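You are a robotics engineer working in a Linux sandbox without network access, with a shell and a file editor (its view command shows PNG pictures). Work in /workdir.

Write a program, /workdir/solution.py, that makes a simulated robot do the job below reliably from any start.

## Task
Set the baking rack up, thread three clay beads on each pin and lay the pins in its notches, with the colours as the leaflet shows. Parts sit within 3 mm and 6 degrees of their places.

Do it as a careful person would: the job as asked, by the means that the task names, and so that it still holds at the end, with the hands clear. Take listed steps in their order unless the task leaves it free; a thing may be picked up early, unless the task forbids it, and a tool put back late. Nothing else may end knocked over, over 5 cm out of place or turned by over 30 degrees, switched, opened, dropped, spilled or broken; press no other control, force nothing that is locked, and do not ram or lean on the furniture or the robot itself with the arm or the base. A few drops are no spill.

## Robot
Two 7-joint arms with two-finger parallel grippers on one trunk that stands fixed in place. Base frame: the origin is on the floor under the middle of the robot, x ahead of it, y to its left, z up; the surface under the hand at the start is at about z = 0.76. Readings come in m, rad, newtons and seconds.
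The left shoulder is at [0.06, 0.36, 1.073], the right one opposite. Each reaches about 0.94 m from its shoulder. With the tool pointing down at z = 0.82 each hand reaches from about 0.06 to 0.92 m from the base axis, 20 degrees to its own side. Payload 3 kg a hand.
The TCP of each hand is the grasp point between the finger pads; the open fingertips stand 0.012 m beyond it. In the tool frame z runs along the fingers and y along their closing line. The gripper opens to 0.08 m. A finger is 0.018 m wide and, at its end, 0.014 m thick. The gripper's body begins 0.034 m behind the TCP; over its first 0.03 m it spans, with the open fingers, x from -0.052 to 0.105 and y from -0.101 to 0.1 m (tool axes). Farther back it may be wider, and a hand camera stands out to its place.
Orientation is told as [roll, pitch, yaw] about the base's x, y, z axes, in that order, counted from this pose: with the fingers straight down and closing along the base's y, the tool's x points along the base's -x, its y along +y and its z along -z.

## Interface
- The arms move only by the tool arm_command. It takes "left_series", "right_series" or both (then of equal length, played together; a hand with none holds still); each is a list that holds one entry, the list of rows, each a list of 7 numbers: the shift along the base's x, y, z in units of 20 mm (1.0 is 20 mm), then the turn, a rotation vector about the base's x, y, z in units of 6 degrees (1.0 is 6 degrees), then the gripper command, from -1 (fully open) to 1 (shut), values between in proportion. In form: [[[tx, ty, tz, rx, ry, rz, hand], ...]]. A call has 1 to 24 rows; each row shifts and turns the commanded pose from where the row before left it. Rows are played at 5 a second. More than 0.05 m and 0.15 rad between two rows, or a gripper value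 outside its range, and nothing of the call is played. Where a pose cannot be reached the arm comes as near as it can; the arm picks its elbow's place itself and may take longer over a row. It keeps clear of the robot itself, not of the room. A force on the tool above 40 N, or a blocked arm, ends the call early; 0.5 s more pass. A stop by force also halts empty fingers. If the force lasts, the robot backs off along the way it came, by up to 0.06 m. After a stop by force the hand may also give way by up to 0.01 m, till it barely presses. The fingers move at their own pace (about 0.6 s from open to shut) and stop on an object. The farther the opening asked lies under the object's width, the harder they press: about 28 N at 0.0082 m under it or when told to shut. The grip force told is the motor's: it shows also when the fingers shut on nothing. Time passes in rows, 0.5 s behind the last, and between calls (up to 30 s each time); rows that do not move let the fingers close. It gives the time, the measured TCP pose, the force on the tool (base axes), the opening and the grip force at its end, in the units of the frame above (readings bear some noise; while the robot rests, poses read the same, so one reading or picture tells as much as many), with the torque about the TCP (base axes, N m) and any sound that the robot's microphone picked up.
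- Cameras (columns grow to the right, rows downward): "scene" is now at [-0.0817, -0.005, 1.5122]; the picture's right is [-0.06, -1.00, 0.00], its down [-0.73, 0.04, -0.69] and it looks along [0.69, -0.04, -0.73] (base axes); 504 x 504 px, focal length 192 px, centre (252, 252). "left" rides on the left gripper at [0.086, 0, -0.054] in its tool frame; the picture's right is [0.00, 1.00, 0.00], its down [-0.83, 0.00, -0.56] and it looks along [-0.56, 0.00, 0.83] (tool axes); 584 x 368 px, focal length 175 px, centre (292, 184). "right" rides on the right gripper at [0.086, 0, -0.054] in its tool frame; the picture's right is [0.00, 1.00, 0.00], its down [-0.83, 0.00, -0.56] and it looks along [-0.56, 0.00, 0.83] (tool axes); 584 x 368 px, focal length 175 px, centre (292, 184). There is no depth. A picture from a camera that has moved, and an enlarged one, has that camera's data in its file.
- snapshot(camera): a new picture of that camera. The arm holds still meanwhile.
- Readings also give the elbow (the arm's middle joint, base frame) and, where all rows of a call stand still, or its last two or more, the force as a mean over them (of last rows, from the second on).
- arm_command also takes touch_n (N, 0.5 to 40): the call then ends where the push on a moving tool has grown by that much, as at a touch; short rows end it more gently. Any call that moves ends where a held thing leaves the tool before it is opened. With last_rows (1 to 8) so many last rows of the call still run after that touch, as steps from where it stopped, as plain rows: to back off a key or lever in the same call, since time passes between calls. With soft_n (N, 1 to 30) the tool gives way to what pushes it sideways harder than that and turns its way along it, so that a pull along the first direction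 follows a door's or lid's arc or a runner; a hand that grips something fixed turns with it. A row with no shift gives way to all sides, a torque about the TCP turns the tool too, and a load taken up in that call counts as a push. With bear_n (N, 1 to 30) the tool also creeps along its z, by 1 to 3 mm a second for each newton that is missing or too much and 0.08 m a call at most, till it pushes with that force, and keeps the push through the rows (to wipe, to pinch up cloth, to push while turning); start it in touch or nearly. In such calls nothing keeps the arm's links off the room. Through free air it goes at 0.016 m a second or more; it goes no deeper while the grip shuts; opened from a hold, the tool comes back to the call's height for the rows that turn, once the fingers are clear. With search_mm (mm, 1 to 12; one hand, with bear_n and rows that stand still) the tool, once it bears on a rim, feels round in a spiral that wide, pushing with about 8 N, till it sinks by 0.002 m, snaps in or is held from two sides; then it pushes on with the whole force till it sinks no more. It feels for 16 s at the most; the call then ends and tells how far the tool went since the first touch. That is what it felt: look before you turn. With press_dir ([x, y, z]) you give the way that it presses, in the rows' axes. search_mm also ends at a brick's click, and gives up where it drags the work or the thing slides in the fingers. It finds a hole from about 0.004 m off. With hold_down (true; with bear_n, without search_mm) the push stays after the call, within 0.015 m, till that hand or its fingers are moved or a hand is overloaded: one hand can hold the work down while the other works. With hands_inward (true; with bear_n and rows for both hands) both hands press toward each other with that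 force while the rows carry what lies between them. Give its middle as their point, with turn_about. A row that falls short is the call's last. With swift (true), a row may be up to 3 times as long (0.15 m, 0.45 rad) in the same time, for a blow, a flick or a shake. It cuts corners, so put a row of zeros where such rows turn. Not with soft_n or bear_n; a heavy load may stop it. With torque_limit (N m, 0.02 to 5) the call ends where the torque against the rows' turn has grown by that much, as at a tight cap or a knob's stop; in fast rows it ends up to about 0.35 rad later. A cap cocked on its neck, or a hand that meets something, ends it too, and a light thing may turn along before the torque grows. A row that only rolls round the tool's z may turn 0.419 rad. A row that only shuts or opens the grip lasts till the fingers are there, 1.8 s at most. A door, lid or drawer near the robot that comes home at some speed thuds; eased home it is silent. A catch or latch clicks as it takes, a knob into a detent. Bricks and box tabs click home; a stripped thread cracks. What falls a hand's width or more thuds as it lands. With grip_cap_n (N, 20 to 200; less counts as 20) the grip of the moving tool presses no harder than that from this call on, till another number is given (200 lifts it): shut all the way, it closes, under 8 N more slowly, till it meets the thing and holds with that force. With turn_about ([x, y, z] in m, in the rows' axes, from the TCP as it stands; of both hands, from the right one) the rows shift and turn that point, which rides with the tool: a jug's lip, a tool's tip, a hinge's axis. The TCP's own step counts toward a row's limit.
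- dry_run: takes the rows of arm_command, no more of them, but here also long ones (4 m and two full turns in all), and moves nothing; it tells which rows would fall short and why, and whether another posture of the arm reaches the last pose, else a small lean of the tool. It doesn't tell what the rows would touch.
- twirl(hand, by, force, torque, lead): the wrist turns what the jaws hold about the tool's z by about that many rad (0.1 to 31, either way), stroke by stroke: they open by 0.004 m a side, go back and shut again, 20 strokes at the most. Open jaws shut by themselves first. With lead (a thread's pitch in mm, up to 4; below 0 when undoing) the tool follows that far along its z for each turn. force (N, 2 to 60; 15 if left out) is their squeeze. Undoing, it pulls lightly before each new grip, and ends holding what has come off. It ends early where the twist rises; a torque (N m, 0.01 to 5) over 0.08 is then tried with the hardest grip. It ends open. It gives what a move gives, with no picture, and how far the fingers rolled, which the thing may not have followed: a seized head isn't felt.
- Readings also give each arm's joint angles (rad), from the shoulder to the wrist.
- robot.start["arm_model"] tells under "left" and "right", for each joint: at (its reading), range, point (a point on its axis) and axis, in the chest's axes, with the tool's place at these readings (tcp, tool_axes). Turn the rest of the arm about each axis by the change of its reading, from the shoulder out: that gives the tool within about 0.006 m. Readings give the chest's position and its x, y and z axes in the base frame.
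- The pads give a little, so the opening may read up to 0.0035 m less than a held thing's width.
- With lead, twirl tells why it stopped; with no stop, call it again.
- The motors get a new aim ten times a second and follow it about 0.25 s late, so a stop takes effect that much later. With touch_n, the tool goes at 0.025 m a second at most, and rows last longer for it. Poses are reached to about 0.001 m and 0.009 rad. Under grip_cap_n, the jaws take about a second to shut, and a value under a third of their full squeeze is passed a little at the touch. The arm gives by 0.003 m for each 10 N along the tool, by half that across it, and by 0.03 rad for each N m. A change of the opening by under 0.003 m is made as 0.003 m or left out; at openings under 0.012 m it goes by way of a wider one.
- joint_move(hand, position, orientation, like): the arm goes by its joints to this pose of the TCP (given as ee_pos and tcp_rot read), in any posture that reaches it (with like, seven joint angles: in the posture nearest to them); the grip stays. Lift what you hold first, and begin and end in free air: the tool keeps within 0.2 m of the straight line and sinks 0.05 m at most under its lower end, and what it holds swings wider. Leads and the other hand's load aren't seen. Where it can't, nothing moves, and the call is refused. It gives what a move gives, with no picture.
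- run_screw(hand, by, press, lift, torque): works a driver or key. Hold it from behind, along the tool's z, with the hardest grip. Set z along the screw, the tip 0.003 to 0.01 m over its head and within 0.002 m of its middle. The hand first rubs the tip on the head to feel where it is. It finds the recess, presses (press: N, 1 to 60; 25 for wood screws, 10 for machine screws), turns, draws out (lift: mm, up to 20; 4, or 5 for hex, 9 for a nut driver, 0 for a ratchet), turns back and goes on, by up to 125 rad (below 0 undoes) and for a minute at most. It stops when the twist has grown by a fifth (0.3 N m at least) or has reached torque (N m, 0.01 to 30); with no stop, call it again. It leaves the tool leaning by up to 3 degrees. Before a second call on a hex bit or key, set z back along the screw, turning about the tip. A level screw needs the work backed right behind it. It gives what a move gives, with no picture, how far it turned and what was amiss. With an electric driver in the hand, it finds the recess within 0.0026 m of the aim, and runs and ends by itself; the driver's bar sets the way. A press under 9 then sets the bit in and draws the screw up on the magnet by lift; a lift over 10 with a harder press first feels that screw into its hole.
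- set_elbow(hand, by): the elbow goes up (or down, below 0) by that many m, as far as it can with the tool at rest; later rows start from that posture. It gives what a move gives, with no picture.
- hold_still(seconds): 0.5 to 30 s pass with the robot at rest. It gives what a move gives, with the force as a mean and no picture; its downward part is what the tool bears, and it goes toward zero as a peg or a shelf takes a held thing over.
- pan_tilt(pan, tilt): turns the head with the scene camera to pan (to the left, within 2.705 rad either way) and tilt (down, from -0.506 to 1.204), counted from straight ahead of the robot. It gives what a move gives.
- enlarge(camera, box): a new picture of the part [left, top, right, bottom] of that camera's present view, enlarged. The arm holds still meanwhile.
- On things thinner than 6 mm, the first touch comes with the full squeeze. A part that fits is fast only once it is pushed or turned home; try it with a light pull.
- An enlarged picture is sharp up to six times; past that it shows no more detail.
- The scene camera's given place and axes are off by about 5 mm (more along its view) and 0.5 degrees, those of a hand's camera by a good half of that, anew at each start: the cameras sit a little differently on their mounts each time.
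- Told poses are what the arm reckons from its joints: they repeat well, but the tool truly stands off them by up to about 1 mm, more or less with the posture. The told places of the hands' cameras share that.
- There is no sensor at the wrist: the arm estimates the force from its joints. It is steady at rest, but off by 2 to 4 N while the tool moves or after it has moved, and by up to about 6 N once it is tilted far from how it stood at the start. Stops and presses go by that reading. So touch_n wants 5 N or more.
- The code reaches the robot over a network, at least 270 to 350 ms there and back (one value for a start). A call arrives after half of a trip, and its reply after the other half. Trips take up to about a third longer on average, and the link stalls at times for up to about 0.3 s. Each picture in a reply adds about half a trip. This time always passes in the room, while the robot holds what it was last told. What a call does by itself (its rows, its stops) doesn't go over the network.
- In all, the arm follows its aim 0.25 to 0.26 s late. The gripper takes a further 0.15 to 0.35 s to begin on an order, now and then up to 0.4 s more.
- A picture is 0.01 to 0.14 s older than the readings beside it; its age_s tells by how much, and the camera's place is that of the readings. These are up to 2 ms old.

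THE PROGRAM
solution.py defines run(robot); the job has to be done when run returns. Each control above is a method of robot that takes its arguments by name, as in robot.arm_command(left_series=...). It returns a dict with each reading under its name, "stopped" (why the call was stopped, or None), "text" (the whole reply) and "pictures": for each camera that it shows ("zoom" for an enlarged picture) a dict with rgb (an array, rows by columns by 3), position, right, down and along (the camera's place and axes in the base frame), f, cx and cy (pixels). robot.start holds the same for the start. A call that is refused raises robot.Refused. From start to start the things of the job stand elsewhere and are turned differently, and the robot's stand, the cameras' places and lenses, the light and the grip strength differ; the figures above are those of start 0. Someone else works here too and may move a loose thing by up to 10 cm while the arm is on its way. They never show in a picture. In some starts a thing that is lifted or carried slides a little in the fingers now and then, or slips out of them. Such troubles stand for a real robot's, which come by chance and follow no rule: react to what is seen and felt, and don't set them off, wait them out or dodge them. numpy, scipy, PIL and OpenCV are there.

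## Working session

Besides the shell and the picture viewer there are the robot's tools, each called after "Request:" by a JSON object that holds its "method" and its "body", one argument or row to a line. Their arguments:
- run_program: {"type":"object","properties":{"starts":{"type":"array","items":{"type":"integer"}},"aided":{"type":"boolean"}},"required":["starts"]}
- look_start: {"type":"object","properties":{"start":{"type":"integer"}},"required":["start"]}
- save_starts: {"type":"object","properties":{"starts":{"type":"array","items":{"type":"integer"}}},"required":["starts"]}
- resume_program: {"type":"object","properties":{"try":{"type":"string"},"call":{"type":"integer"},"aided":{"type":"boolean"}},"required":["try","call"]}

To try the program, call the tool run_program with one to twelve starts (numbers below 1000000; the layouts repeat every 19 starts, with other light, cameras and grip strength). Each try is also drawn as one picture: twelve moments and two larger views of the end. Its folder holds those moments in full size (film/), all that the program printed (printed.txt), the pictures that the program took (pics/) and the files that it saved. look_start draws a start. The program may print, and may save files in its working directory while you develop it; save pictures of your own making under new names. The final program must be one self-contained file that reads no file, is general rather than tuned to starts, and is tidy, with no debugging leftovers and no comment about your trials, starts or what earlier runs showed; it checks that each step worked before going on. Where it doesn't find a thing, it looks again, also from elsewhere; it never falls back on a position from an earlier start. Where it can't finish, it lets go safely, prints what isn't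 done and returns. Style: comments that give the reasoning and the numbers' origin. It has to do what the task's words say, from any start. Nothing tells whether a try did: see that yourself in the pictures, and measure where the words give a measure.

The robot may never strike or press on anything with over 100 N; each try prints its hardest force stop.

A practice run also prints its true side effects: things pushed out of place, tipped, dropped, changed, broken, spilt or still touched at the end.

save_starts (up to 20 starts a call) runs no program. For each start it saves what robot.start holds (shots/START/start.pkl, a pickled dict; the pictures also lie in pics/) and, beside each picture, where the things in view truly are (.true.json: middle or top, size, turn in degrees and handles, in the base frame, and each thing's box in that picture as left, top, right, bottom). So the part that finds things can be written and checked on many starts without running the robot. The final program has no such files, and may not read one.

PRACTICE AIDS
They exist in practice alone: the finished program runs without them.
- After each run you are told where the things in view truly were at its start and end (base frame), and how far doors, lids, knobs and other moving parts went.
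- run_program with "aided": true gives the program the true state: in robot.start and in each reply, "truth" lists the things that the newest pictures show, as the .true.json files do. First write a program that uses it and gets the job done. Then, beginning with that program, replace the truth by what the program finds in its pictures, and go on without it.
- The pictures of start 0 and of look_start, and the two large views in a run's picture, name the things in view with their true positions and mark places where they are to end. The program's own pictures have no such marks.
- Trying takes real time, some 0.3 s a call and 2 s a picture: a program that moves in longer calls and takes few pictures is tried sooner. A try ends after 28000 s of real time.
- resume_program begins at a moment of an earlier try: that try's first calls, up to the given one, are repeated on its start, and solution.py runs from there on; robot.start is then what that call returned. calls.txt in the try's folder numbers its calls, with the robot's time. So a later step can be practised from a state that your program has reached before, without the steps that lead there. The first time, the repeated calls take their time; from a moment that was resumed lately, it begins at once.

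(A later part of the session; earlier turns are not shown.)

```bash
cd /workdir; cat src/h_job.py
```

```text
# ---------------------------------------------------------------------------
# The job
# ---------------------------------------------------------------------------

# How a hand takes a bead: the arm, its pose, its opening, and the tilt at which the bead's hole is upright.
Grasp = namedtuple("Grasp", "arm pose opening upright")
# Tilts before and after turning a part upright; the camera must not dip to the floor in either.
QUARTER_TURNS = (35, -55), (25, -65), (-15, 75)
REACHING_TILTS = vec(0, -15, 15, -30, 30, -45, 45) * DEG
# Where a side is tried, by about a slot's play: across (mm), along (mm) and turned (degrees).
SEATING_HOPS = (0, 0, 0), (0, 1.2, 0), (0, -1.2, 0), (0.8, 0, 0), (-0.8, 0, 0), (0, 0, 0.5), (0, 0, -0.5), (0, 3, 0), (0, -3, 0)
STANDING_HOPS = [(0.3 * k * (-1) ** k, 0, 0) for k in range(18)]


class Job(Bench):
    """Each step looks first, returns True if it sees its work done, and else works on it."""

    def __init__(self, robot):
        super().__init__(robot)
        self.opened_to = None       # set while the fingers are round a part
        self.taken_at = None        # the pose in which the hand has lifted a part
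        self.ways_out = []          # ways to get rid of that part, the best first
        self.mounted, self.lifted, self.laid = set(), set(), set()

    def take(self, arm, pose, least, most, lower=0.0):
        """Come down round a part with open fingers, and grip it; they may go lower to feel for the floor."""
        self.opened_to = arm.opening
        arm.settle(pose.at_height(arm.p[2]))
        # A stop comes a quarter of a second late, so the floor is met at half the speed.
        if arm.feel(pose.moved(-lower * UP), step=(2 if lower else 4) * MM, touch=8):
            if arm.p[2] - pose.p[2] > 2 * MM:
                raise Trouble("the fingers met something on their way down")
            pose = pose.at_height(arm.p[2] + 1 * MM)
        arm.settle(pose)
        if not least < arm.grip(0.0) < most:
            raise Trouble(f"the fingers closed to {arm.width / MM:.1f} mm")

    def lift(self, name, points, radius, rise, put_back=None):
        """Draw a part straight up, slowly, since it may have to leave a slot or hole."""
        arm = self.active
        self.room.things.pop(name, None)
        self.load, self.taken_at = cubes((points - arm.p) @ arm.R, radius), arm.pose
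        self.ways_out = [put_back] * bool(put_back) + [self.set_down, self.take_back]
        arm.move(arm.pose.moved(rise * UP), step=5 * MM)

    def let_go(self, opening=None):
        arm = self.active
        arm.grip(opening or self.opened_to)
        self.load = self.opened_to = None
        arm.move(arm.pose.moved(40 * MM * UP), step=15 * MM)

    def set_down(self, useful=lambda pose: True):
        """Lower the held part onto a free spot of the mat, leaning as it did when it was taken."""
        arm, tilt = self.active, self.taken_at.tilt
        middles, corners = self.load.mean(2), box_points(self.load, 1)
        things = np.concatenate(list(self.room.things.values()))
        spots = self.board.at(sheet(vec(0.06, -0.04, MAT), vec(0.2, 0, 0), vec(0, 0.12, 0), 20 * MM)).reshape(-1, 3)

        def options():
            for spot in sorted(spots, key=lambda spot: np.linalg.norm(spot - self.board.origin)):
                for yaw in self.yaws(arm, spot, 45 * DEG, self.board.yaw):
                    pose = holding(middles.mean(0), spot, yaw, tilt)
                    pose = pose.at_height(spot[2] - (corners @ pose.R[2]).min())
                    points = pose.p + middles @ pose.R.T
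                    # At least a finger's thickness stays free all round.
                    free = np.linalg.norm((points[:, None] - things[:, :3])[..., :2], axis=2).min()
                    if free > 25 * MM and np.ptp(np.r_[self.room.floor(points, 25 * MM), self.room.floor(points, -15 * MM)]) == 0:
                        rating = self.room.rate(arm, pose.moved(3 * MM * UP), self.opened_to)
                        yield rating and rating * min(free / (45 * MM), 1) * useful(pose), pose

        pose = best(options())
        if pose is None:
            raise Trouble("there is no free spot on the mat")
        self.travel(arm, pose.moved(30 * MM * UP))
        arm.feel(pose.moved(-4 * MM * UP), step=3 * MM)

    def take_back(self):
        """Lower the held part onto the place from which it was taken."""
        self.travel(self.active, self.taken_at.moved(30 * MM * UP))
        self.active.feel(self.taken_at)

    def clear_hand(self):
        """After a step broke off: put down what the hand still holds, and come up."""
        if self.load is not None and self.active.holds and self.ways_out:
            self.ways_out.pop(0)()
        if self.opened_to:
            self.let_go()

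    def note(self, trouble):
        print(f"Trying again: {trouble}.")
        dbg('TROUBLE', trouble, self.arms[0].readings['time_s'], self.room and self.active and self.board.local(self.active.p).round(3))
        if self.room and self.heading_for:
            self.room.mishaps.append(self.heading_for)

    def deliver(self, action):
        """Try to put the held part in its place, three times if the hand still holds it."""
        for attempt in range(3):
            try:
                return action(attempt)
            except Trouble as trouble:
                if attempt == 2 or not self.active.holds:
                    raise
                self.note(trouble)
                self.active.move(self.active.pose.moved(20 * MM * UP), step=5 * MM)

    # --- Sides -------------------------------------------------------------

    def plan_side(self, side, plate):
        """The arm, its opening, its poses for taking a side by its faces and for seating it, and the seat; or None."""
        normal, lengthwise, up = plate.R.T
        # The closing fingers right a side that leans.
        if abs(normal[2]) > np.sin(30 * DEG):
            return None
        opening = 16 * MM + 50 * MM * abs(normal[2])
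        name, near = ("side", side), [("side", 0), ("side", 1)]

        def rate(arm, pose, without=()):
            # Next to the sides there is never much room, so they do not count in the rating.
            return self.room.rate(arm, pose, opening, near) if self.room.gap([pose], opening, without) > 1.5 * MM else None

        def options(k):
            seat = self.base.at(SIDE_SEATS[k])
            # The hand is wider than the way to the pins, so it has to pass between two of them.
            for tilt, along, arm in itertools.product(vec(0, -7, 7, -15, 15, -25, 25, 35, 45) * DEG,
                                                      vec(7.5, 0, -7.5, 20, -20, 32, -32, 52, -52) * MM,
                                                      self.by_preference()):
                for yaw in self.yaws(arm, plate.centre, np.pi, heading(normal) + np.pi / 2):
                    pitch = np.arctan2(up @ level(yaw), up[2])
                    forward = lengthwise * np.sign(lengthwise @ (np.cos(pitch) * level(yaw) - np.sin(pitch) * UP))
                    take = Pose(plate.centre + along * forward + 6 * MM * up, yaw, tilt + pitch)
                    rating = rate(arm, take) if abs(take.tilt) < 80 * DEG else None
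                    for turned in sorted(self.yaws(arm, seat, np.pi, self.base.yaw + np.pi / 2) if rating else (),
                                         key=lambda turned: abs(turned - yaw)):
                        put = Pose(seat + along * level(turned) + 6 * MM * UP, turned, tilt)
                        # The farther from its middle a side is held, the more a slight turn moves its far end.
                        worth = (1 - 3 * abs(along)) * (1 - 0.02 * abs(turned - yaw))
                        yield both(rating, rate(arm, put, [name]), worth), (arm, opening, take, put, k)

        # Where no grasp suits the slot by the pins, the other slot serves for changing the grasp.
        return best(options(side)) or (best(options(1)) if side == 0 else None)

    def mount_side(self, side):
        """Stand a side in its slot in the base."""
        self.find_base()
        plate = self.find_side(side)
        base, seat = self.base, self.base.at(SIDE_SEATS[side])
        if np.linalg.norm(plate.centre - seat) < TOLERANCE and abs(plate.R[2, 1]) < 1.5 * DEG and is_upright(plate):
            self.mounted.add(side)
            return True
        plan = self.plan_side(side, plate)
        if plan is None:
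            return self.raise_side(side, plate)
        arm, arm.opening, take, put, k = plan
        dbg('side', side, k, arm.name, round(take.tilt / DEG), round(put.tilt / DEG), (self.base.local(put.p) / MM).round())
        self.travel(arm, take.moved(40 * MM * UP))
        self.take(arm, take, 2.5 * MM, 7 * MM)
        put = put.moved(put.R @ (take.R.T @ (arm.p - take.p) * vec(1, 0, 1)))
        take = take._replace(p=arm.p)
        # Between the fingers it stands square.
        points = plate_points(plate, 20 * MM)
        points -= np.outer((points - arm.p) @ arm.R[:, 1], arm.R[:, 1])

        def put_back():
            self.travel(arm, take.moved(45 * MM * UP))
            self.insert_side(take, take.R[:, 1], SEATING_HOPS)

        def seat_it(attempt):
            # If it has slid along in the fingers, the slot lies a little aside.
            aside = (0, 5, -5)[attempt] * MM * base.R[:, 1]
            self.insert_side(self.hover(base, put.moved(aside), 55 * MM), put.R[:, 1], SEATING_HOPS)

        self.lift(("side", side), points, 5 * MM, 35 * MM, put_back if self.in_slot(side, plate) else None)
        self.deliver(seat_it)
        self.enter_side(side, Plate(self.base.at(SIDE_SEATS[k]), self.base.R))
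        self.let_go()

    def insert_side(self, put, across, hops):
        """Feel a held side into a slot, which is only 1.5 mm wider."""
        arm = self.active
        # Setting it down beside the slot levels it, and tells how far it hangs below the fingers.
        beside = put.moved(8 * MM * across)
        arm.move(beside.at_height(arm.p[2]), beside.moved(30 * MM * UP), step=10 * MM)
        if not arm.feel(beside.moved(-3 * MM * UP), touch=8):
            raise Trouble("the side does not come down beside its slot")
        rim = arm.p[2]
        # It is tried by hops, since circling under pressure would drag the loose base along.
        for aside, along, swing in hops:
            aim = Pose(Frame(put.p, heading(across)).at(aside * MM, along * MM, 0), put.yaw + swing * DEG, put.tilt)
            arm.move(arm.pose.at_height(rim + 4 * MM), step=5 * MM)
            arm.settle(aim.at_height(rim + 4 * MM))
            arm.feel(aim.at_height(rim - SLOT_DEPTH - 1 * MM), touch=8)
            dbg('  insert rim', round((rim - put.p[2]) / MM, 1), (self.base.R.T @ (arm.p - put.p) / MM).round(1), force(arm))
            # Caught in the slot's mouth, it stops up to 3 mm under the rim.
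            if arm.p[2] < rim - 3.5 * MM:
                return
        raise Trouble("the side does not go into its slot")

    # --- A side that has fallen --------------------------------------------

    def edge_grasps(self, side, plate, tilts=REACHING_TILTS):
        """Rated ways to take a side from above across its width, however it leans, as (arm, opening, pose)."""
        name, lengthwise = ("side", side), plate.R[:, 1]
        half_width, half_height = np.abs(np.array([level(heading(lengthwise) + np.pi / 2), UP]) @ plate.R * (1, 0, 1)) @ SIDE_HALF
        opening, points = 2 * half_width + 14 * MM, plate_points(plate, 8 * MM)
        # Unless it stands on edge, the fingers are to hold its lower edge as well.
        lowest = half_height * (half_width > 8 * MM)
        # The fingers are a little wider than a notch, but hold best between two.
        for tilt, along, arm in itertools.product(tilts, vec(20, -20, 54, -54, 10, -10, 30, -30, 46, -46) * MM, self.by_preference()):
            point = plate.centre + along * lengthwise
            for yaw in self.yaws(arm, point, np.pi, heading(lengthwise)):
                pose = self.room.skim(Pose(point, yaw, tilt), opening)
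                # The heights seen are good to 2 mm.
                under = point[2] - lowest - pose.p[2] + finger_drop(tilt)
                pose = pose.moved(max(under - 5 * MM, 0) * UP)
                x, _, z = ((points - pose.p) @ pose.R).T
                meets_palm = ((np.abs(x) < 25 * MM) & (z < -29 * MM)).any()
                if under > -4.5 * MM and not meets_palm and self.room.is_alone(pose, opening, name):
                    yield self.room.rate(arm, pose, opening, [name]), (arm, opening, pose)

    def plan_standing(self, side, plate):
        """The grasp, the pose that stands a side on end in a slot, and how it stands then; or None."""
        slope = np.arccos(min(abs(plate.R[2, 0]), 1))
        # One that leans turns between the closing fingers, and so cannot be aimed at a slot.
        if 10 * DEG < slope < 80 * DEG:
            return None
        facing = np.pi / 2 * (slope > 45 * DEG)
        onward = {}

        def options():
            for tilt, upright in np.array(QUARTER_TURNS) * DEG:
                for rating, (arm, opening, take) in self.edge_grasps(side, plate, [tilt]):
                    # The half that is held has to be the one that goes up.
                    if rating is None or ((take.p - plate.centre) @ level(take.yaw) > 0) != (upright < tilt):
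                        continue
                    centre, R = take.R.T @ (plate.centre - take.p), take.R.T @ plate.R
                    for k, slot in enumerate(self.free_slots(side)):
                        frame = self.frame_of(slot)
                        middle = slot + (SIDE_HALF[1] - SIDE_HALF[2]) * UP
                        for yaw in self.yaws(arm, slot, np.pi, frame.yaw + facing):
                            put = holding(centre, middle, yaw, upright + wrap(-np.arctan2(R[0, 1], R[2, 1]) - upright, np.pi))
                            standing, fit = Plate(middle, put.R @ R), self.room.rate(arm, put, opening, [("side", side)])
                            key = k, standing.R[:, 2] @ frame.R[:, 1] > 0
                            if fit is not None and key not in onward:
                                onward[key] = self.plan_side(side, standing) is not None
                            yield both(rating, fit, onward.get(key, 0)), (arm, opening, take, put, standing)

        return best(options())

    def raise_side(self, side, plate):
        """Bring a fallen side a step nearer to where it can be taken by its faces.

        The hand is too wide to get a finger under it.  So it is taken by its
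        edges and stood on end in a slot; before that it may have to be laid
        flat in the open, and before that to be pushed out of a gap.
        """
        plan = self.plan_standing(side, plate)
        grasp = plan[:3] if plan else best(self.edge_grasps(side, plate))
        if grasp is None:
            return self.slide_side(side, plate)
        arm, arm.opening, take = grasp
< truncated lines 263-452 >
...d, held, axis)
            tilt = grasp.upright + wrap(-np.arctan2(axis[0], axis[2]) - grasp.upright, np.pi)
            goal = best(self.threadings(arm, pin, held, tilt))
            if goal is None:
                raise Trouble(f"the hand cannot hold {bead.name} over its pin")
            self.travel(arm, goal.moved(36 * MM * UP))
            arm.settle(goal.moved(22 * MM * UP))
            arm.feel(goal)
            dbg('  thread tilt', round(tilt / DEG), ((arm.p - goal.p) / MM).round(1), force(arm))
            # From 9 mm on, the tip is through the hole's funnel.
            if arm.p[2] - goal.p[2] > 8 * MM:
                raise Trouble(f"{bead.name} does not go onto its pin")

        self.deliver(slip_on)
        self.let_go(34 * MM)

    def is_threaded(self, bead):
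        """Whether the bead is seen in its place in the stack on its pin."""
        foot, height = self.board.at(PIN_FEET[bead.pin]), PIN_LENGTH / 2 + STACKED[bead.place]
        place, along_block = foot + height * UP, self.board.yaw + np.pi / 2
        # The falling bead may have tipped the pin to any side of its hole.
        middle, axis, _ = self.pins[bead.pin]
        leans = [axis, UP] + [turn(PIN_LEAN * level(yaw)) @ UP for yaw in np.arange(0, 360, 60) * DEG]
        guesses = [(foot + height * lean, lean) for lean in leans]
        for attempt in range(3):
            self.view(place, 0.17, (45, 35), step=15 * DEG, unlike=[along_block] + [self.active.pose.yaw] * attempt)
            view = self.look(place, 24 * MM)
            found = fit_bead(view, bead.colour, guesses, np.diag([2, 2, 1.5]) * MM, 3 * DEG)
            # Within half a bead's length it cannot be a neighbour in the stack.
            if (found and np.linalg.norm(found[0] - place) < BEAD_LENGTH / 2
                    and has_colour(view, found[0], bead.colour, self.colours)):
                self.enter_pin(bead.pin, Skewer(middle, axis, STACKED[:bead.place + 1]))
                if np.linalg.norm(found[0] - guesses[0][0]) > 3 * MM:
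                    self.measure_pin(bead.pin)
                bead.threaded = True
                return True
        return False

    def shift_bead(self, bead, centre, axis):
        """Move a bead from a cramped place to a free spot on the mat."""
        grasp = best(self.grasps(bead, centre, axis, any_way=True))
        if grasp is None:
            raise Trouble(f"no hand can get at {bead.name}")
        dbg('shift', bead.name, grasp.arm.name, round(grasp.pose.tilt / DEG), grasp.opening)
        arm = grasp.arm
        held, _ = self.pick_bead(bead, grasp, centre, axis)
        self.set_down()
        self.enter_bead(bead, arm.p + arm.R @ held)
        self.let_go(34 * MM)

    # --- Pins --------------------------------------------------------------

    def in_notches(self, pin, shift=0.0):
        return self.base.at(shift, NOTCHES[pin], NOTCH_HEIGHT)

    def plan_pin(self, pin):
        """The arm, and its poses for taking a pin by its tip and for laying it."""
        opening, name = 18 * MM, ("pin", pin)
        middle, axis, _ = self.pins[pin]
        # The grasp point is so near the tip that the fingers stay outside the rack.
        reach = PIN_LENGTH / 2 - 5.5 * MM
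        point, goal = middle + reach * axis, self.in_notches(pin, reach + 0.5 * MM)
        rack = [name, ("side", 1)]

        # With the camera on the collar's side it sees the held pin well; the other way round is for need.
        stances = (0, 45, 1), (0, 35, 1), (0, 55, 0.95), (0, 25, 0.9), (0, 15, 0.8), (180, -15, 0.6), (180, -25, 0.6)

        def options():
            for (about, tilt, worth), arm in itertools.product(stances, self.by_preference()):
                about, tilt = about * DEG, tilt * DEG
                puts = (Pose(goal, yaw, tilt) for yaw in self.yaws(arm, goal, 2 * np.pi, self.base.yaw + about))
                put = best((self.room.rate(arm, pose, opening, rack), pose) for pose in puts)
                ways = (15 * DEG, self.board.yaw) if axis[2] > 0.99 else (2 * np.pi, heading(axis) + about)
                for yaw in self.yaws(arm, point, *ways) if put else ():
                    take = Pose(point, yaw, tilt + wrap(about - np.arctan2(axis[2], axis @ level(yaw))))
                    rating = both(*(self.room.rate(arm, pose, opening, rack) for pose in (take, put)))
                    yield rating and rating * worth, (arm, take, put)

        choice = best(options())
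        if choice is None:
            raise Trouble(f"no hand can carry the {PIN_NAMES[pin]} pin to the rack")
        choice[0].opening = opening
        return choice

    def pin_in_hand(self, pin, held):
        """Measure a held pin anew, since it may have slid out a little or sagged; all in tool axes."""
        arm = self.active
        view = self.look(arm.p + skewer_balls(held)[:, :3] @ arm.R.T, 15 * MM)
        sideways = np.cross(held.axis, vec(0, 1, 0))
        turns = (arm.R @ turn(vec(0, sag, 0)) @ turn(swing * sideways)
                 for sag in vec(0, -7, -14, 7) * DEG for swing in vec(0, 1.5, -1.5) * DEG)
        guesses = [Skewer(arm.p + R @ (held.middle - out * held.axis), R @ held.axis, held.beads)
                   for R in turns for out in vec(0, 5, 10) * MM]
        seen = fit_skewer([view], self.colours[pin], guesses, vec(3 * MM, 1.5 * MM, 3 * MM, 1.5 * DEG, 4 * DEG, 0.5 * MM))
        if seen is None:
            raise Trouble(f"the {PIN_NAMES[pin]} pin is not to be seen in the hand")
        dbg('  pin in hand', ((arm.R.T @ (seen.middle - arm.p) - held.middle) / MM).round(1), ((arm.R.T @ seen.axis - held.axis) / DEG).round(1))
        return Skewer(arm.R.T @ (seen.middle - arm.p), arm.R.T @ seen.axis, seen.beads)

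    def stand_pin(self, pin, held):
        """Put a held pin into its hole in the block."""
        arm, hole = self.active, self.board.at(PIN_FEET[pin])

        def pose(yaw, foot):
            return holding(held.middle - PIN_LENGTH / 2 * held.axis, foot, yaw, -np.arctan2(-held.axis[0], -held.axis[2]))

        yaw = best((self.room.rate(arm, pose(yaw, hole), 18 * MM, [("pin", pin)]), (yaw,))
                   for yaw in self.yaws(arm, hole, 15 * DEG, self.board.yaw))
        if yaw is None:
            raise Trouble(f"the hand cannot stand the {PIN_NAMES[pin]} pin in the block")
        yaw, = yaw
        self.travel(arm, pose(yaw, hole + 45 * MM * UP))
        held = self.pin_in_hand(pin, held)
        depth = PIN_BLOCK[2] - PIN_FEET[pin, 2]
        # The pointed foot finds the hole from 1.6 mm off, so these tries cover 6 mm all round.
        for aside in [2.5 * MM * ring * level(2 * np.pi * k / n) for ring, n in enumerate((1, 6, 12)) for k in range(n)]:
            arm.settle(pose(yaw, hole + aside + (depth + 6 * MM) * UP))
            arm.feel(pose(yaw, hole + aside))
            dbg('  stand', ((arm.p - pose(yaw, hole).p) / MM).round(1))
            if arm.p[2] < pose(yaw, hole).p[2] + depth / 2:
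                return self.enter_pin(pin, Skewer(hole + PIN_LENGTH / 2 * UP, UP, STACKED[:len(held.beads)]))
            arm.move(arm.pose.moved(6 * MM * UP), step=3 * MM)
        raise Trouble(f"the {PIN_NAMES[pin]} pin does not go into its hole")

    def carry_pin(self, pin):
        """Take a threaded pin by its tip, turn it level and lay it in its notches."""
        arm, take, put = self.plan_pin(pin)
        dbg('pin', pin, arm.name, round(take.tilt / DEG))
        base, (middle, axis, beads) = self.base, self.pins[pin]
        self.travel(arm, take.moved(35 * MM * UP))
        self.take(arm, take, 2 * MM, 7 * MM)
        held = Skewer(arm.R.T @ (middle - arm.p), arm.R.T @ axis, beads)
        self.lifted.add(pin)

        def lay_it(_):
            nonlocal held
            self.hover(base, put, 35 * MM)
            held = self.pin_in_hand(pin, held)
            axis = arm.R @ held.axis
            yaw = arm.pose.yaw + wrap(self.base.yaw - heading(axis))
            tilt = arm.pose.tilt + np.arctan(axis[2] / (axis @ level(arm.pose.yaw)))

            def pose(shift, rise):
                return holding(held.middle, self.in_notches(pin, shift) + rise * UP, yaw, tilt)

            # It goes down 3 mm to the right, where collar and beads have equal room, and slides home at the bottom.
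            arm.settle(pose(3 * MM, 22 * MM))
            arm.feel(pose(3 * MM, 1.5 * MM))
            if arm.p[2] > pose(3 * MM, 6 * MM).p[2]:
                raise Trouble(f"the {PIN_NAMES[pin]} pin does not go into its notches")
            arm.resync()
            arm.feel(pose(-0.2 * MM, 0.5 * MM), step=1 * MM)
            dbg('  lay', (self.base.R.T @ (arm.p - pose(0.3 * MM, 0.5 * MM).p) / MM).round(1), force(arm))

        self.lift(("pin", pin), skewer_balls(self.pins[pin])[:, :3], BEAD_RADIUS, 40 * MM, lambda: self.stand_pin(pin, held))
        self.deliver(lay_it)
        self.enter_pin(pin, Skewer(self.in_notches(pin), self.base.R[:, 0], STACKED))
        self.let_go()

    def measure_laid(self, pin):
        """A pin that lies in its notches with the right beads on it, in the base's frame; or None."""
        # Seen aslant from the front or the back, a pin that rides high stands out as well.
        for slants in (30, 20), (10, 40):
            self.view(self.in_notches(pin), 0.16, slants, self.base.yaw + np.pi / 2, np.pi)
            if not self.see_base():
                self.find_base()
                continue
            base = self.base
            view = self.look([self.in_notches(pin, way * PIN_LENGTH / 2) for way in (-1, 1)], 15 * MM)
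            guesses = [Skewer(base.at(shift, NOTCHES[pin], NOTCH_HEIGHT), base.R[:, 0], STACKED + slide)
                       for shift in vec(0, 4, -4) * MM for slide in vec(0, 3.5, 7) * MM]
            seen = fit_skewer([view], self.colours[pin], guesses, vec(2 * MM, 1.5 * MM, 1 * MM, 1.5 * DEG, 1.5 * DEG, 2 * MM))
            if seen and all(has_colour(view, seen.middle + along * seen.axis, colour, self.colours)
                            for along, colour in zip(seen.beads, self.colours[pin])):
                self.enter_pin(pin, seen)
                seen = Skewer(base.local(seen.middle), seen.axis @ base.R, seen.beads)
                dbg('  laid', pin, ((seen.middle - vec(0, NOTCHES[pin], NOTCH_HEIGHT)) / MM).round(1), (seen.axis[1:] / DEG).round(1), ((seen.middle[0] + seen.beads - BEAD_PLACES) / MM).round(1))
                return seen
        return None

    def slide_beads(self, pin, place, shift):
        """Slide a bead along its pin; it pushes those in its way."""
        # Between the beads of two pins there are 18 mm, which leaves a finger 2 mm on either side.
        opening, rack = 26 * MM, [("pin", k) for k in range(3)] + [("side", 0), ("side", 1)]
        middle, axis, beads = self.pins[pin]
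        centre = middle + beads[place] * axis - BEAD_SAG * UP
        # Toward the middle of the rack the fingers keep farther from the sides.
        point = centre + 7 * MM * UP + (1 - place) * 2 * MM * axis
        poses = ((arm, Pose(point, yaw, tilt * DEG)) for tilt in (0, 10, -10) for arm in self.by_preference()
                 for yaw in self.yaws(arm, centre, np.pi, self.base.yaw))
        choice = best((self.room.rate(arm, pose, opening, rack), (arm, pose)) for arm, pose in poses)
        if choice is None:
            raise Trouble(f"no hand can get at the beads of the {PIN_NAMES[pin]} pin")
        arm, pose = choice
        arm.opening = opening
        self.travel(arm, pose.moved(45 * MM * UP))
        found = fit_bead(self.look(centre, 20 * MM), self.colours[pin, place], [(centre, axis)], np.diag([2, 2, 0.7]) * MM, 2 * DEG)
        dbg('  slide', place, round(shift / MM, 1), arm.name, found and (self.base.R.T @ (found[0] - centre) / MM).round(1))
        self.take(arm, pose.moved((found[0] - centre) * vec(1, 1, 0)) if found else pose, 17 * MM, 26 * MM)
        arm.feel(arm.pose.moved(shift * axis), step=1 * MM, touch=8)
        dbg('  slid', (self.base.R.T @ (arm.p - pose.p) / MM).round(1), force(arm))
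        self.let_go()

    def lay(self, pin):
        """Lay a threaded pin in its notches, with its beads where the leaflet draws them."""
        self.laid.discard(pin)
        seen = self.measure_laid(pin) if pin in self.lifted else None
        if seen is None:
            self.find_base()
            self.measure_pin(pin)
            return self.carry_pin(pin)
        # The limits leave room within the tolerance for the play in slots and notches.
        off = seen.middle - vec(0, NOTCHES[pin], NOTCH_HEIGHT)
        if abs(off[0]) > 1.8 * MM or np.linalg.norm(off) > TOLERANCE or seen.axis[0] < np.cos(3 * DEG):
            return self.carry_pin(pin)
        # The beads came down against the collar, and the leaflet has them up to 4 mm from there.
        short = BEAD_PLACES - seen.beads - off[0] / 2
        if np.abs(short).max() + abs(off[0]) / 2 < 1.9 * MM:
            self.laid.add(pin)
            return True
        way = np.sign(short[np.abs(short).argmax()])
        stray = np.flatnonzero(way * short > 0.8 * MM)
        self.slide_beads(pin, stray[0 if way > 0 else -1], short[stray].mean())

    # --- All of it ---------------------------------------------------------

    def insist(self, step, *arguments):
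        """Repeat a step until it sees its work done."""
        if self.room:
            self.room.mishaps.clear()
        for _ in range(14):
            try:
                self.clear_hand()
                if step(*arguments):
                    return
            except (Trouble, self.robot.Refused) as trouble:
                self.note(trouble)
        raise Trouble("a step keeps failing")

    def do(self):
        for step in self.calibrate, self.find_kit, self.read_colours, self.survey:
            self.insist(step)
        for side in range(2):
            self.insist(self.mount_side, side)
        for bead in self.beads:
            self.insist(self.thread, bead)
        # Work on one pin may disturb the others, so the first two are looked at again.
        for pin in 0, 1, 2, 0, 1:
            self.insist(self.lay, pin)

    def withdraw(self):
        """Leave the work with empty hands."""
        if self.active:
            self.park(self.active)
        return True

    def undone(self):
        yield from (f"side {side + 1} is not in the base" for side in range(2) if side not in self.mounted)
        if not self.beads:
            yield "no bead is threaded"
        yield from (f"{bead.name} is not threaded" for bead in self.beads if not bead.threaded)
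        yield from (f"the {name} pin is not laid" for pin, name in enumerate(PIN_NAMES) if pin not in self.laid)


def run(robot):
    job = Job(robot)
    for part in job.do, lambda: job.insist(job.withdraw):
        try:
            part()
        except Trouble as trouble:
            print(f"Giving up: {trouble}.")
    undone = list(job.undone())
    print(f"Not done: {'; '.join(undone)}." if undone else "The rack is set up and all three pins lie in it.")
```

```bash
cd /workdir; sed -n 260,455p src/h_job.py
```

```text
        if grasp is None:
            return self.slide_side(side, plate)
        arm, arm.opening, take = grasp
        dbg('edge grasp', arm.name, round(take.tilt / DEG), plan and (round(plan[3].tilt / DEG), (self.board.local(plan[4].centre) / MM).round()))
        self.travel(arm, take.moved(40 * MM * UP))
        self.take(arm, take, 2.5 * MM, 52 * MM, lower=3 * MM)
        centre, R = arm.R.T @ (plate.centre - arm.p), arm.R.T @ plate.R
        self.lift(("side", side), plate_points(plate, 20 * MM), 5 * MM, 25 * MM)
        if plan:
            put, standing = plan[3:]
            self.travel(arm, put.moved(45 * MM * UP))
            self.insert_side(put, self.frame_of(standing.centre).R[:, 0], STANDING_HOPS)
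            self.enter_side(side, standing)
        else:
            def flat(pose):
                return Plate((pose.p + pose.R @ centre) * (1, 1, 0) + (self.board.origin[2] + MAT + SIDE_HALF[0]) * UP,
                             np.c_[UP, level(pose.yaw), np.cross(UP, level(pose.yaw))])

            self.set_down(lambda pose: any(rating for rating, _ in self.edge_grasps(side, flat(pose), [QUARTER_TURNS[0][0] * DEG])))
            self.enter_side(side, Plate(arm.p + arm.R @ centre, arm.R @ R))
        self.let_go()

    def slide_side(self, side, plate):
        """Slide a side along its length until the fingers find room beside it."""
        name, opening = ("side", side), 4 * MM
        lengthwise = level(heading(plate.R[:, 1]))
        points = plate_points(plate, 10 * MM)
        others = np.concatenate([things for other, things in self.room.things.items() if other != name])
        sunk = max((self.room.floor(points, 0.0) - points[:, 2]).max(), 0)

        def options():
            for way in lengthwise, -lengthwise:
                for shift in np.arange(20, 160, 10) * MM:
                    moved, there = Plate(plate.centre + shift * way, plate.R), points + shift * way
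                    near = np.linalg.norm(there[:, None] - others[:, :3], axis=2).min(0) < others[:, 3]
                    # A bead in the way is pushed along; anything else ends the way, as does the board's edge.
                    if ((self.room.floor(there, -2 * MM) - there[:, 2]).max() > sunk + 3 * MM or (others[near, 3] < BEAD_RADIUS).any()
                            or not within(BOARD, self.board.local(moved.centre), -30 * MM)):
                        break
                    if self.plan_side(side, moved) or best(self.edge_grasps(side, moved)):
                        yield from tracks(way, shift + 10 * MM)
                        break

        def tracks(way, shift):
            ahead, across = plate.R[:, 1] * np.sign(plate.R[:, 1] @ way), plate.R[:, 2]
            # The fingertips start 5 mm clear of its rear end; where that is out of reach, they drag it by its face.
            contacts = [(-SIDE_HALF[1] * ahead - 22 * MM * way + aside * across, False, 1 - 5 * abs(aside))
                        for aside in vec(0, 10, -10, 20, -20) * MM]
            contacts += [(along * ahead, True, 0.6) for along in vec(20, 50, -20, -50) * MM if abs(plate.R[2, 0]) > np.cos(35 * DEG)]
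            for (contact, drag, worth), tilt, arm in itertools.product(contacts, REACHING_TILTS, self.by_preference()):
                start = plate.centre + contact
                for yaw in self.yaws(arm, start, np.pi / 4, heading(way)):
                    track = [Pose(start + gone * way, yaw, tilt) for gone in np.linspace(0, shift + 5 * MM, 12)]
                    # They pass over the highest floor on their way.
                    z = max(self.room.skim(pose, opening).p[2] for pose in track) - finger_drop(tilt)
                    z = max(z, start[2] + (SIDE_HALF[0] if drag else -8 * MM))
                    track = [pose.at_height(z + finger_drop(tilt)) for pose in track]
                    if z < start[2] + (5 * MM if drag else 1.5 * MM) and self.room.gap(track, opening, [name]) > 3 * MM:
                        ratings = (self.room.rate(arm, pose, opening, [name]) for pose in (track[0], track[-1]))
                        yield both(*ratings, worth - 2 * shift), (arm, track[0], track[-1], drag)

        choice = best(options())
        if choice is None:
            raise Trouble("no hand can get at the fallen side")
        arm, first, last, drag = choice
        dbg('drag' if drag else 'push', arm.name, round(first.tilt / DEG), (self.board.R.T @ (last.p - first.p) / MM).round())
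        arm.opening = opening
        self.travel(arm, first.moved(40 * MM * UP))
        self.opened_to = opening
        arm.settle(first.moved(40 * MM * UP))
        arm.feel(first.moved(-4 * MM * drag * UP), step=4 * MM, touch=8)
        arm.resync()
        way = unit(last.p - first.p)
        if drag:
            arm.play(arm.path([last.at_height(arm.p[2])], 4 * MM), bear_n=7, press_dir=(-UP).tolist())
            arm.resync()
        else:
            arm.feel(last.at_height(arm.p[2]), step=4 * MM, touch=12)
            arm.move(arm.pose.moved(-5 * MM * way), step=3 * MM)
        dbg('  slid', (self.board.R.T @ (arm.p - last.p) / MM).round(1), force(arm))
        self.enter_side(side, Plate(plate.centre + ((arm.p - first.p) @ way) * way, plate.R))
        self.let_go()

    # --- Beads -------------------------------------------------------------

    def grasps(self, bead, centre, axis, any_way=False):
        """Rated ways to take a loose bead; any_way gives up on being able to thread it from the grasp."""
        lying = axis[2] < 0.5 and not any_way
        # A lying bead is taken with the tool leaning along its hole, and then turned by a right angle.
        tilts = QUARTER_TURNS if lying else [(t, t) for t in (0, -8, 8, -16, 16, 28, 40)]
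        # The opening, and how far the fingers stand ahead of the bead and aside of it.
        stances = [(40, 0, 0), (30, 0, 0), (30, 4, 0), (30, -4, 0)]
        if any_way:
            # Where the hand has no room over the bead, one of the closing fingers sweeps it along.
            stances += [(30 + 2 * abs(aside), ahead, aside) for aside in (12, -12, 24, -24) for ahead in (0, 4, -4)]
        for (tilt, upright), arm in itertools.product(np.array(tilts) * DEG, self.by_preference()):
            # The lowest corner of a fingertip stays 2.5 mm off the floor.
            height = self.room.floor(centre, 0.0) + 2.5 * MM + finger_drop(tilt)
            yaws = self.yaws(arm, centre, np.pi, heading(axis)) if lying else self.yaws(arm, centre, 15 * DEG, self.board.yaw)
            for (opening, ahead, aside), yaw in itertools.product(np.array(stances) * MM, yaws):
                pose = Pose(Frame(centre, yaw).at(ahead, aside, 0), yaw, tilt).at_height(height)
                if self.room.gap([pose], 2 * BEAD_RADIUS, [bead]) > 0:
                    yield self.room.rate(arm, pose, opening, [bead]), Grasp(arm, pose, opening, upright)

    def tip(self, pin):
        return self.pins[pin].middle + PIN_LENGTH / 2 * self.pins[pin].axis

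    def measure_pin(self, pin):
        """Find how a pin leans in its hole.  Each look tells its place across the view, so it takes two."""
        foot, beads = self.board.at(PIN_FEET[pin]), self.pins[pin].beads
        top = foot + PIN_LENGTH * UP
        bare = min(PIN_LENGTH - COLLAR_TOP - len(beads) * BEAD_LENGTH - 12 * MM, 45 * MM)
        views, yaws = [], []
        for _ in range(4):
            self.view(top - bare / 2 * UP, 0.13, (45, 35, 55), step=15 * DEG, unlike=yaws[-2:])
            yaws.append(self.active.pose.yaw)
            views.append(self.look([top, top - bare * UP], 12 * MM))
            tip = fit_standing_pin(views, foot, bare) if len(views) > 1 else None
            if tip is not None:
                axis = unit(tip - foot)
                self.enter_pin(pin, Skewer(tip - PIN_LENGTH / 2 * axis, axis, beads))
                return
        raise Trouble(f"the {PIN_NAMES[pin]} pin is not to be seen in the block")

    def threadings(self, arm, pin, held, tilt):
        """Rated poses in which a held bead is well down on a pin."""
        target = self.tip(pin) - 7 * MM * UP
        for yaw in self.yaws(arm, target, 15 * DEG, self.board.yaw):
            pose = holding(held, target, yaw, tilt)
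            yield self.room.rate(arm, pose, 34 * MM, [("pin", pin)], least=4 * MM), pose

    def plan_bead(self, bead, centre, axis):
        """The best grasp from which the same hand can thread the bead, or None."""
        onward = {}

        def options():
            for rating, grasp in self.grasps(bead, centre, axis):
                key = grasp.arm, grasp.upright
                if rating is not None and key not in onward:
                    held = grasp.pose.R.T @ (centre - grasp.pose.p)
                    pose = best(self.threadings(grasp.arm, bead.pin, held, grasp.upright))
                    onward[key] = pose and self.room.rate(grasp.arm, pose, 34 * MM, [("pin", bead.pin)])
                yield both(rating, onward.get(key)), grasp

        return best(options())

    def pick_bead(self, bead, grasp, centre, axis):
        """Take a bead.  Returns its centre and axis in tool axes."""
        arm, pose = grasp.arm, grasp.pose
        arm.opening = grasp.opening
        self.travel(arm, pose.moved(45 * MM * UP))
        found = self.measure_bead(bead, centre, 8 * MM)
        if found is None or abs(found[1] @ axis) < np.cos(15 * DEG):
            raise Trouble(f"{bead.name} is no longer as it was")
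        swing = 0.0 if axis[2] > 0.5 else wrap(heading(found[1]) - heading(axis), np.pi)
        self.take(arm, Pose(pose.p + (found[0] - centre) * vec(1, 1, 0), pose.yaw + swing, pose.tilt), 17 * MM, 26 * MM)
        held = (arm.R.T @ (found[0] - arm.p)) * vec(1, 0, 1), arm.R.T @ found[1]
        self.lift(bead, found[0], BEAD_RADIUS, 25 * MM, self.take_back)
        return held

    def bead_in_hand(self, bead, centre, axis):
        """Measure a held bead anew, since it may have slid or turned; all in tool axes."""
        arm = self.active
        view = self.look(arm.p + arm.R @ centre, 20 * MM)
        # Seen along its hole a bead is all but a ball, so then the hole is taken to point as it did.
        end_on = abs(unit(centre - CAMERA_MOUNT) @ axis) > np.cos(35 * DEG)
        swings, sway = ((0,), 0.01 * DEG) if end_on else ((0, 25, -25), 10 * DEG)
        guesses = [(arm.p + arm.R @ (centre + vec(x, 0, z) * MM), arm.R @ turn(vec(0, swing * DEG, 0)) @ axis)
                   for swing in swings for x in (0, 5, -5) for z in (0, 5, -5)]
        found = fit_bead(view, bead.colour, guesses, np.diag([2, 0.6, 2]) * MM @ arm.R.T, sway, held=True)
        if found is None:
            raise Trouble(f"{bead.name} is not to be seen between the fingers")
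        dbg('  in hand', ((arm.R.T @ (found[0] - arm.p) - centre) / MM).round(1), ((arm.R.T @ found[1] - axis) / DEG).round(1))
        return arm.R.T @ (found[0] - arm.p), arm.R.T @ found[1]

    def thread(self, bead):
        """Put a bead on its pin, which stands in the block."""
        if bead.lifted and self.is_threaded(bead):
            return True
        centre, axis = self.find_bead(bead)
        bead.lifted = False
        grasp = self.plan_bead(bead, centre, axis)
        if grasp is None:
            return self.shift_bead(bead, centre, axis)
        arm, pin = grasp.arm, bead.pin
        dbg(bead.name, arm.name, 'tilt', round(grasp.pose.tilt / DEG), 'open', grasp.opening)
        held, axis = self.pick_bead(bead, grasp, centre, axis)
        bead.lifted = True

        def slip_on(_):
            nonlocal held, axis
            self.measure_pin(pin)
            held, axis = self.bead_in_hand(bead, held, axis)
            tilt = grasp.upright + wrap(-np.arctan2(axis[0], axis[2]) - grasp.upright, np.pi)
            goal = best(self.threadings(arm, pin, held, tilt))
            if goal is None:
```

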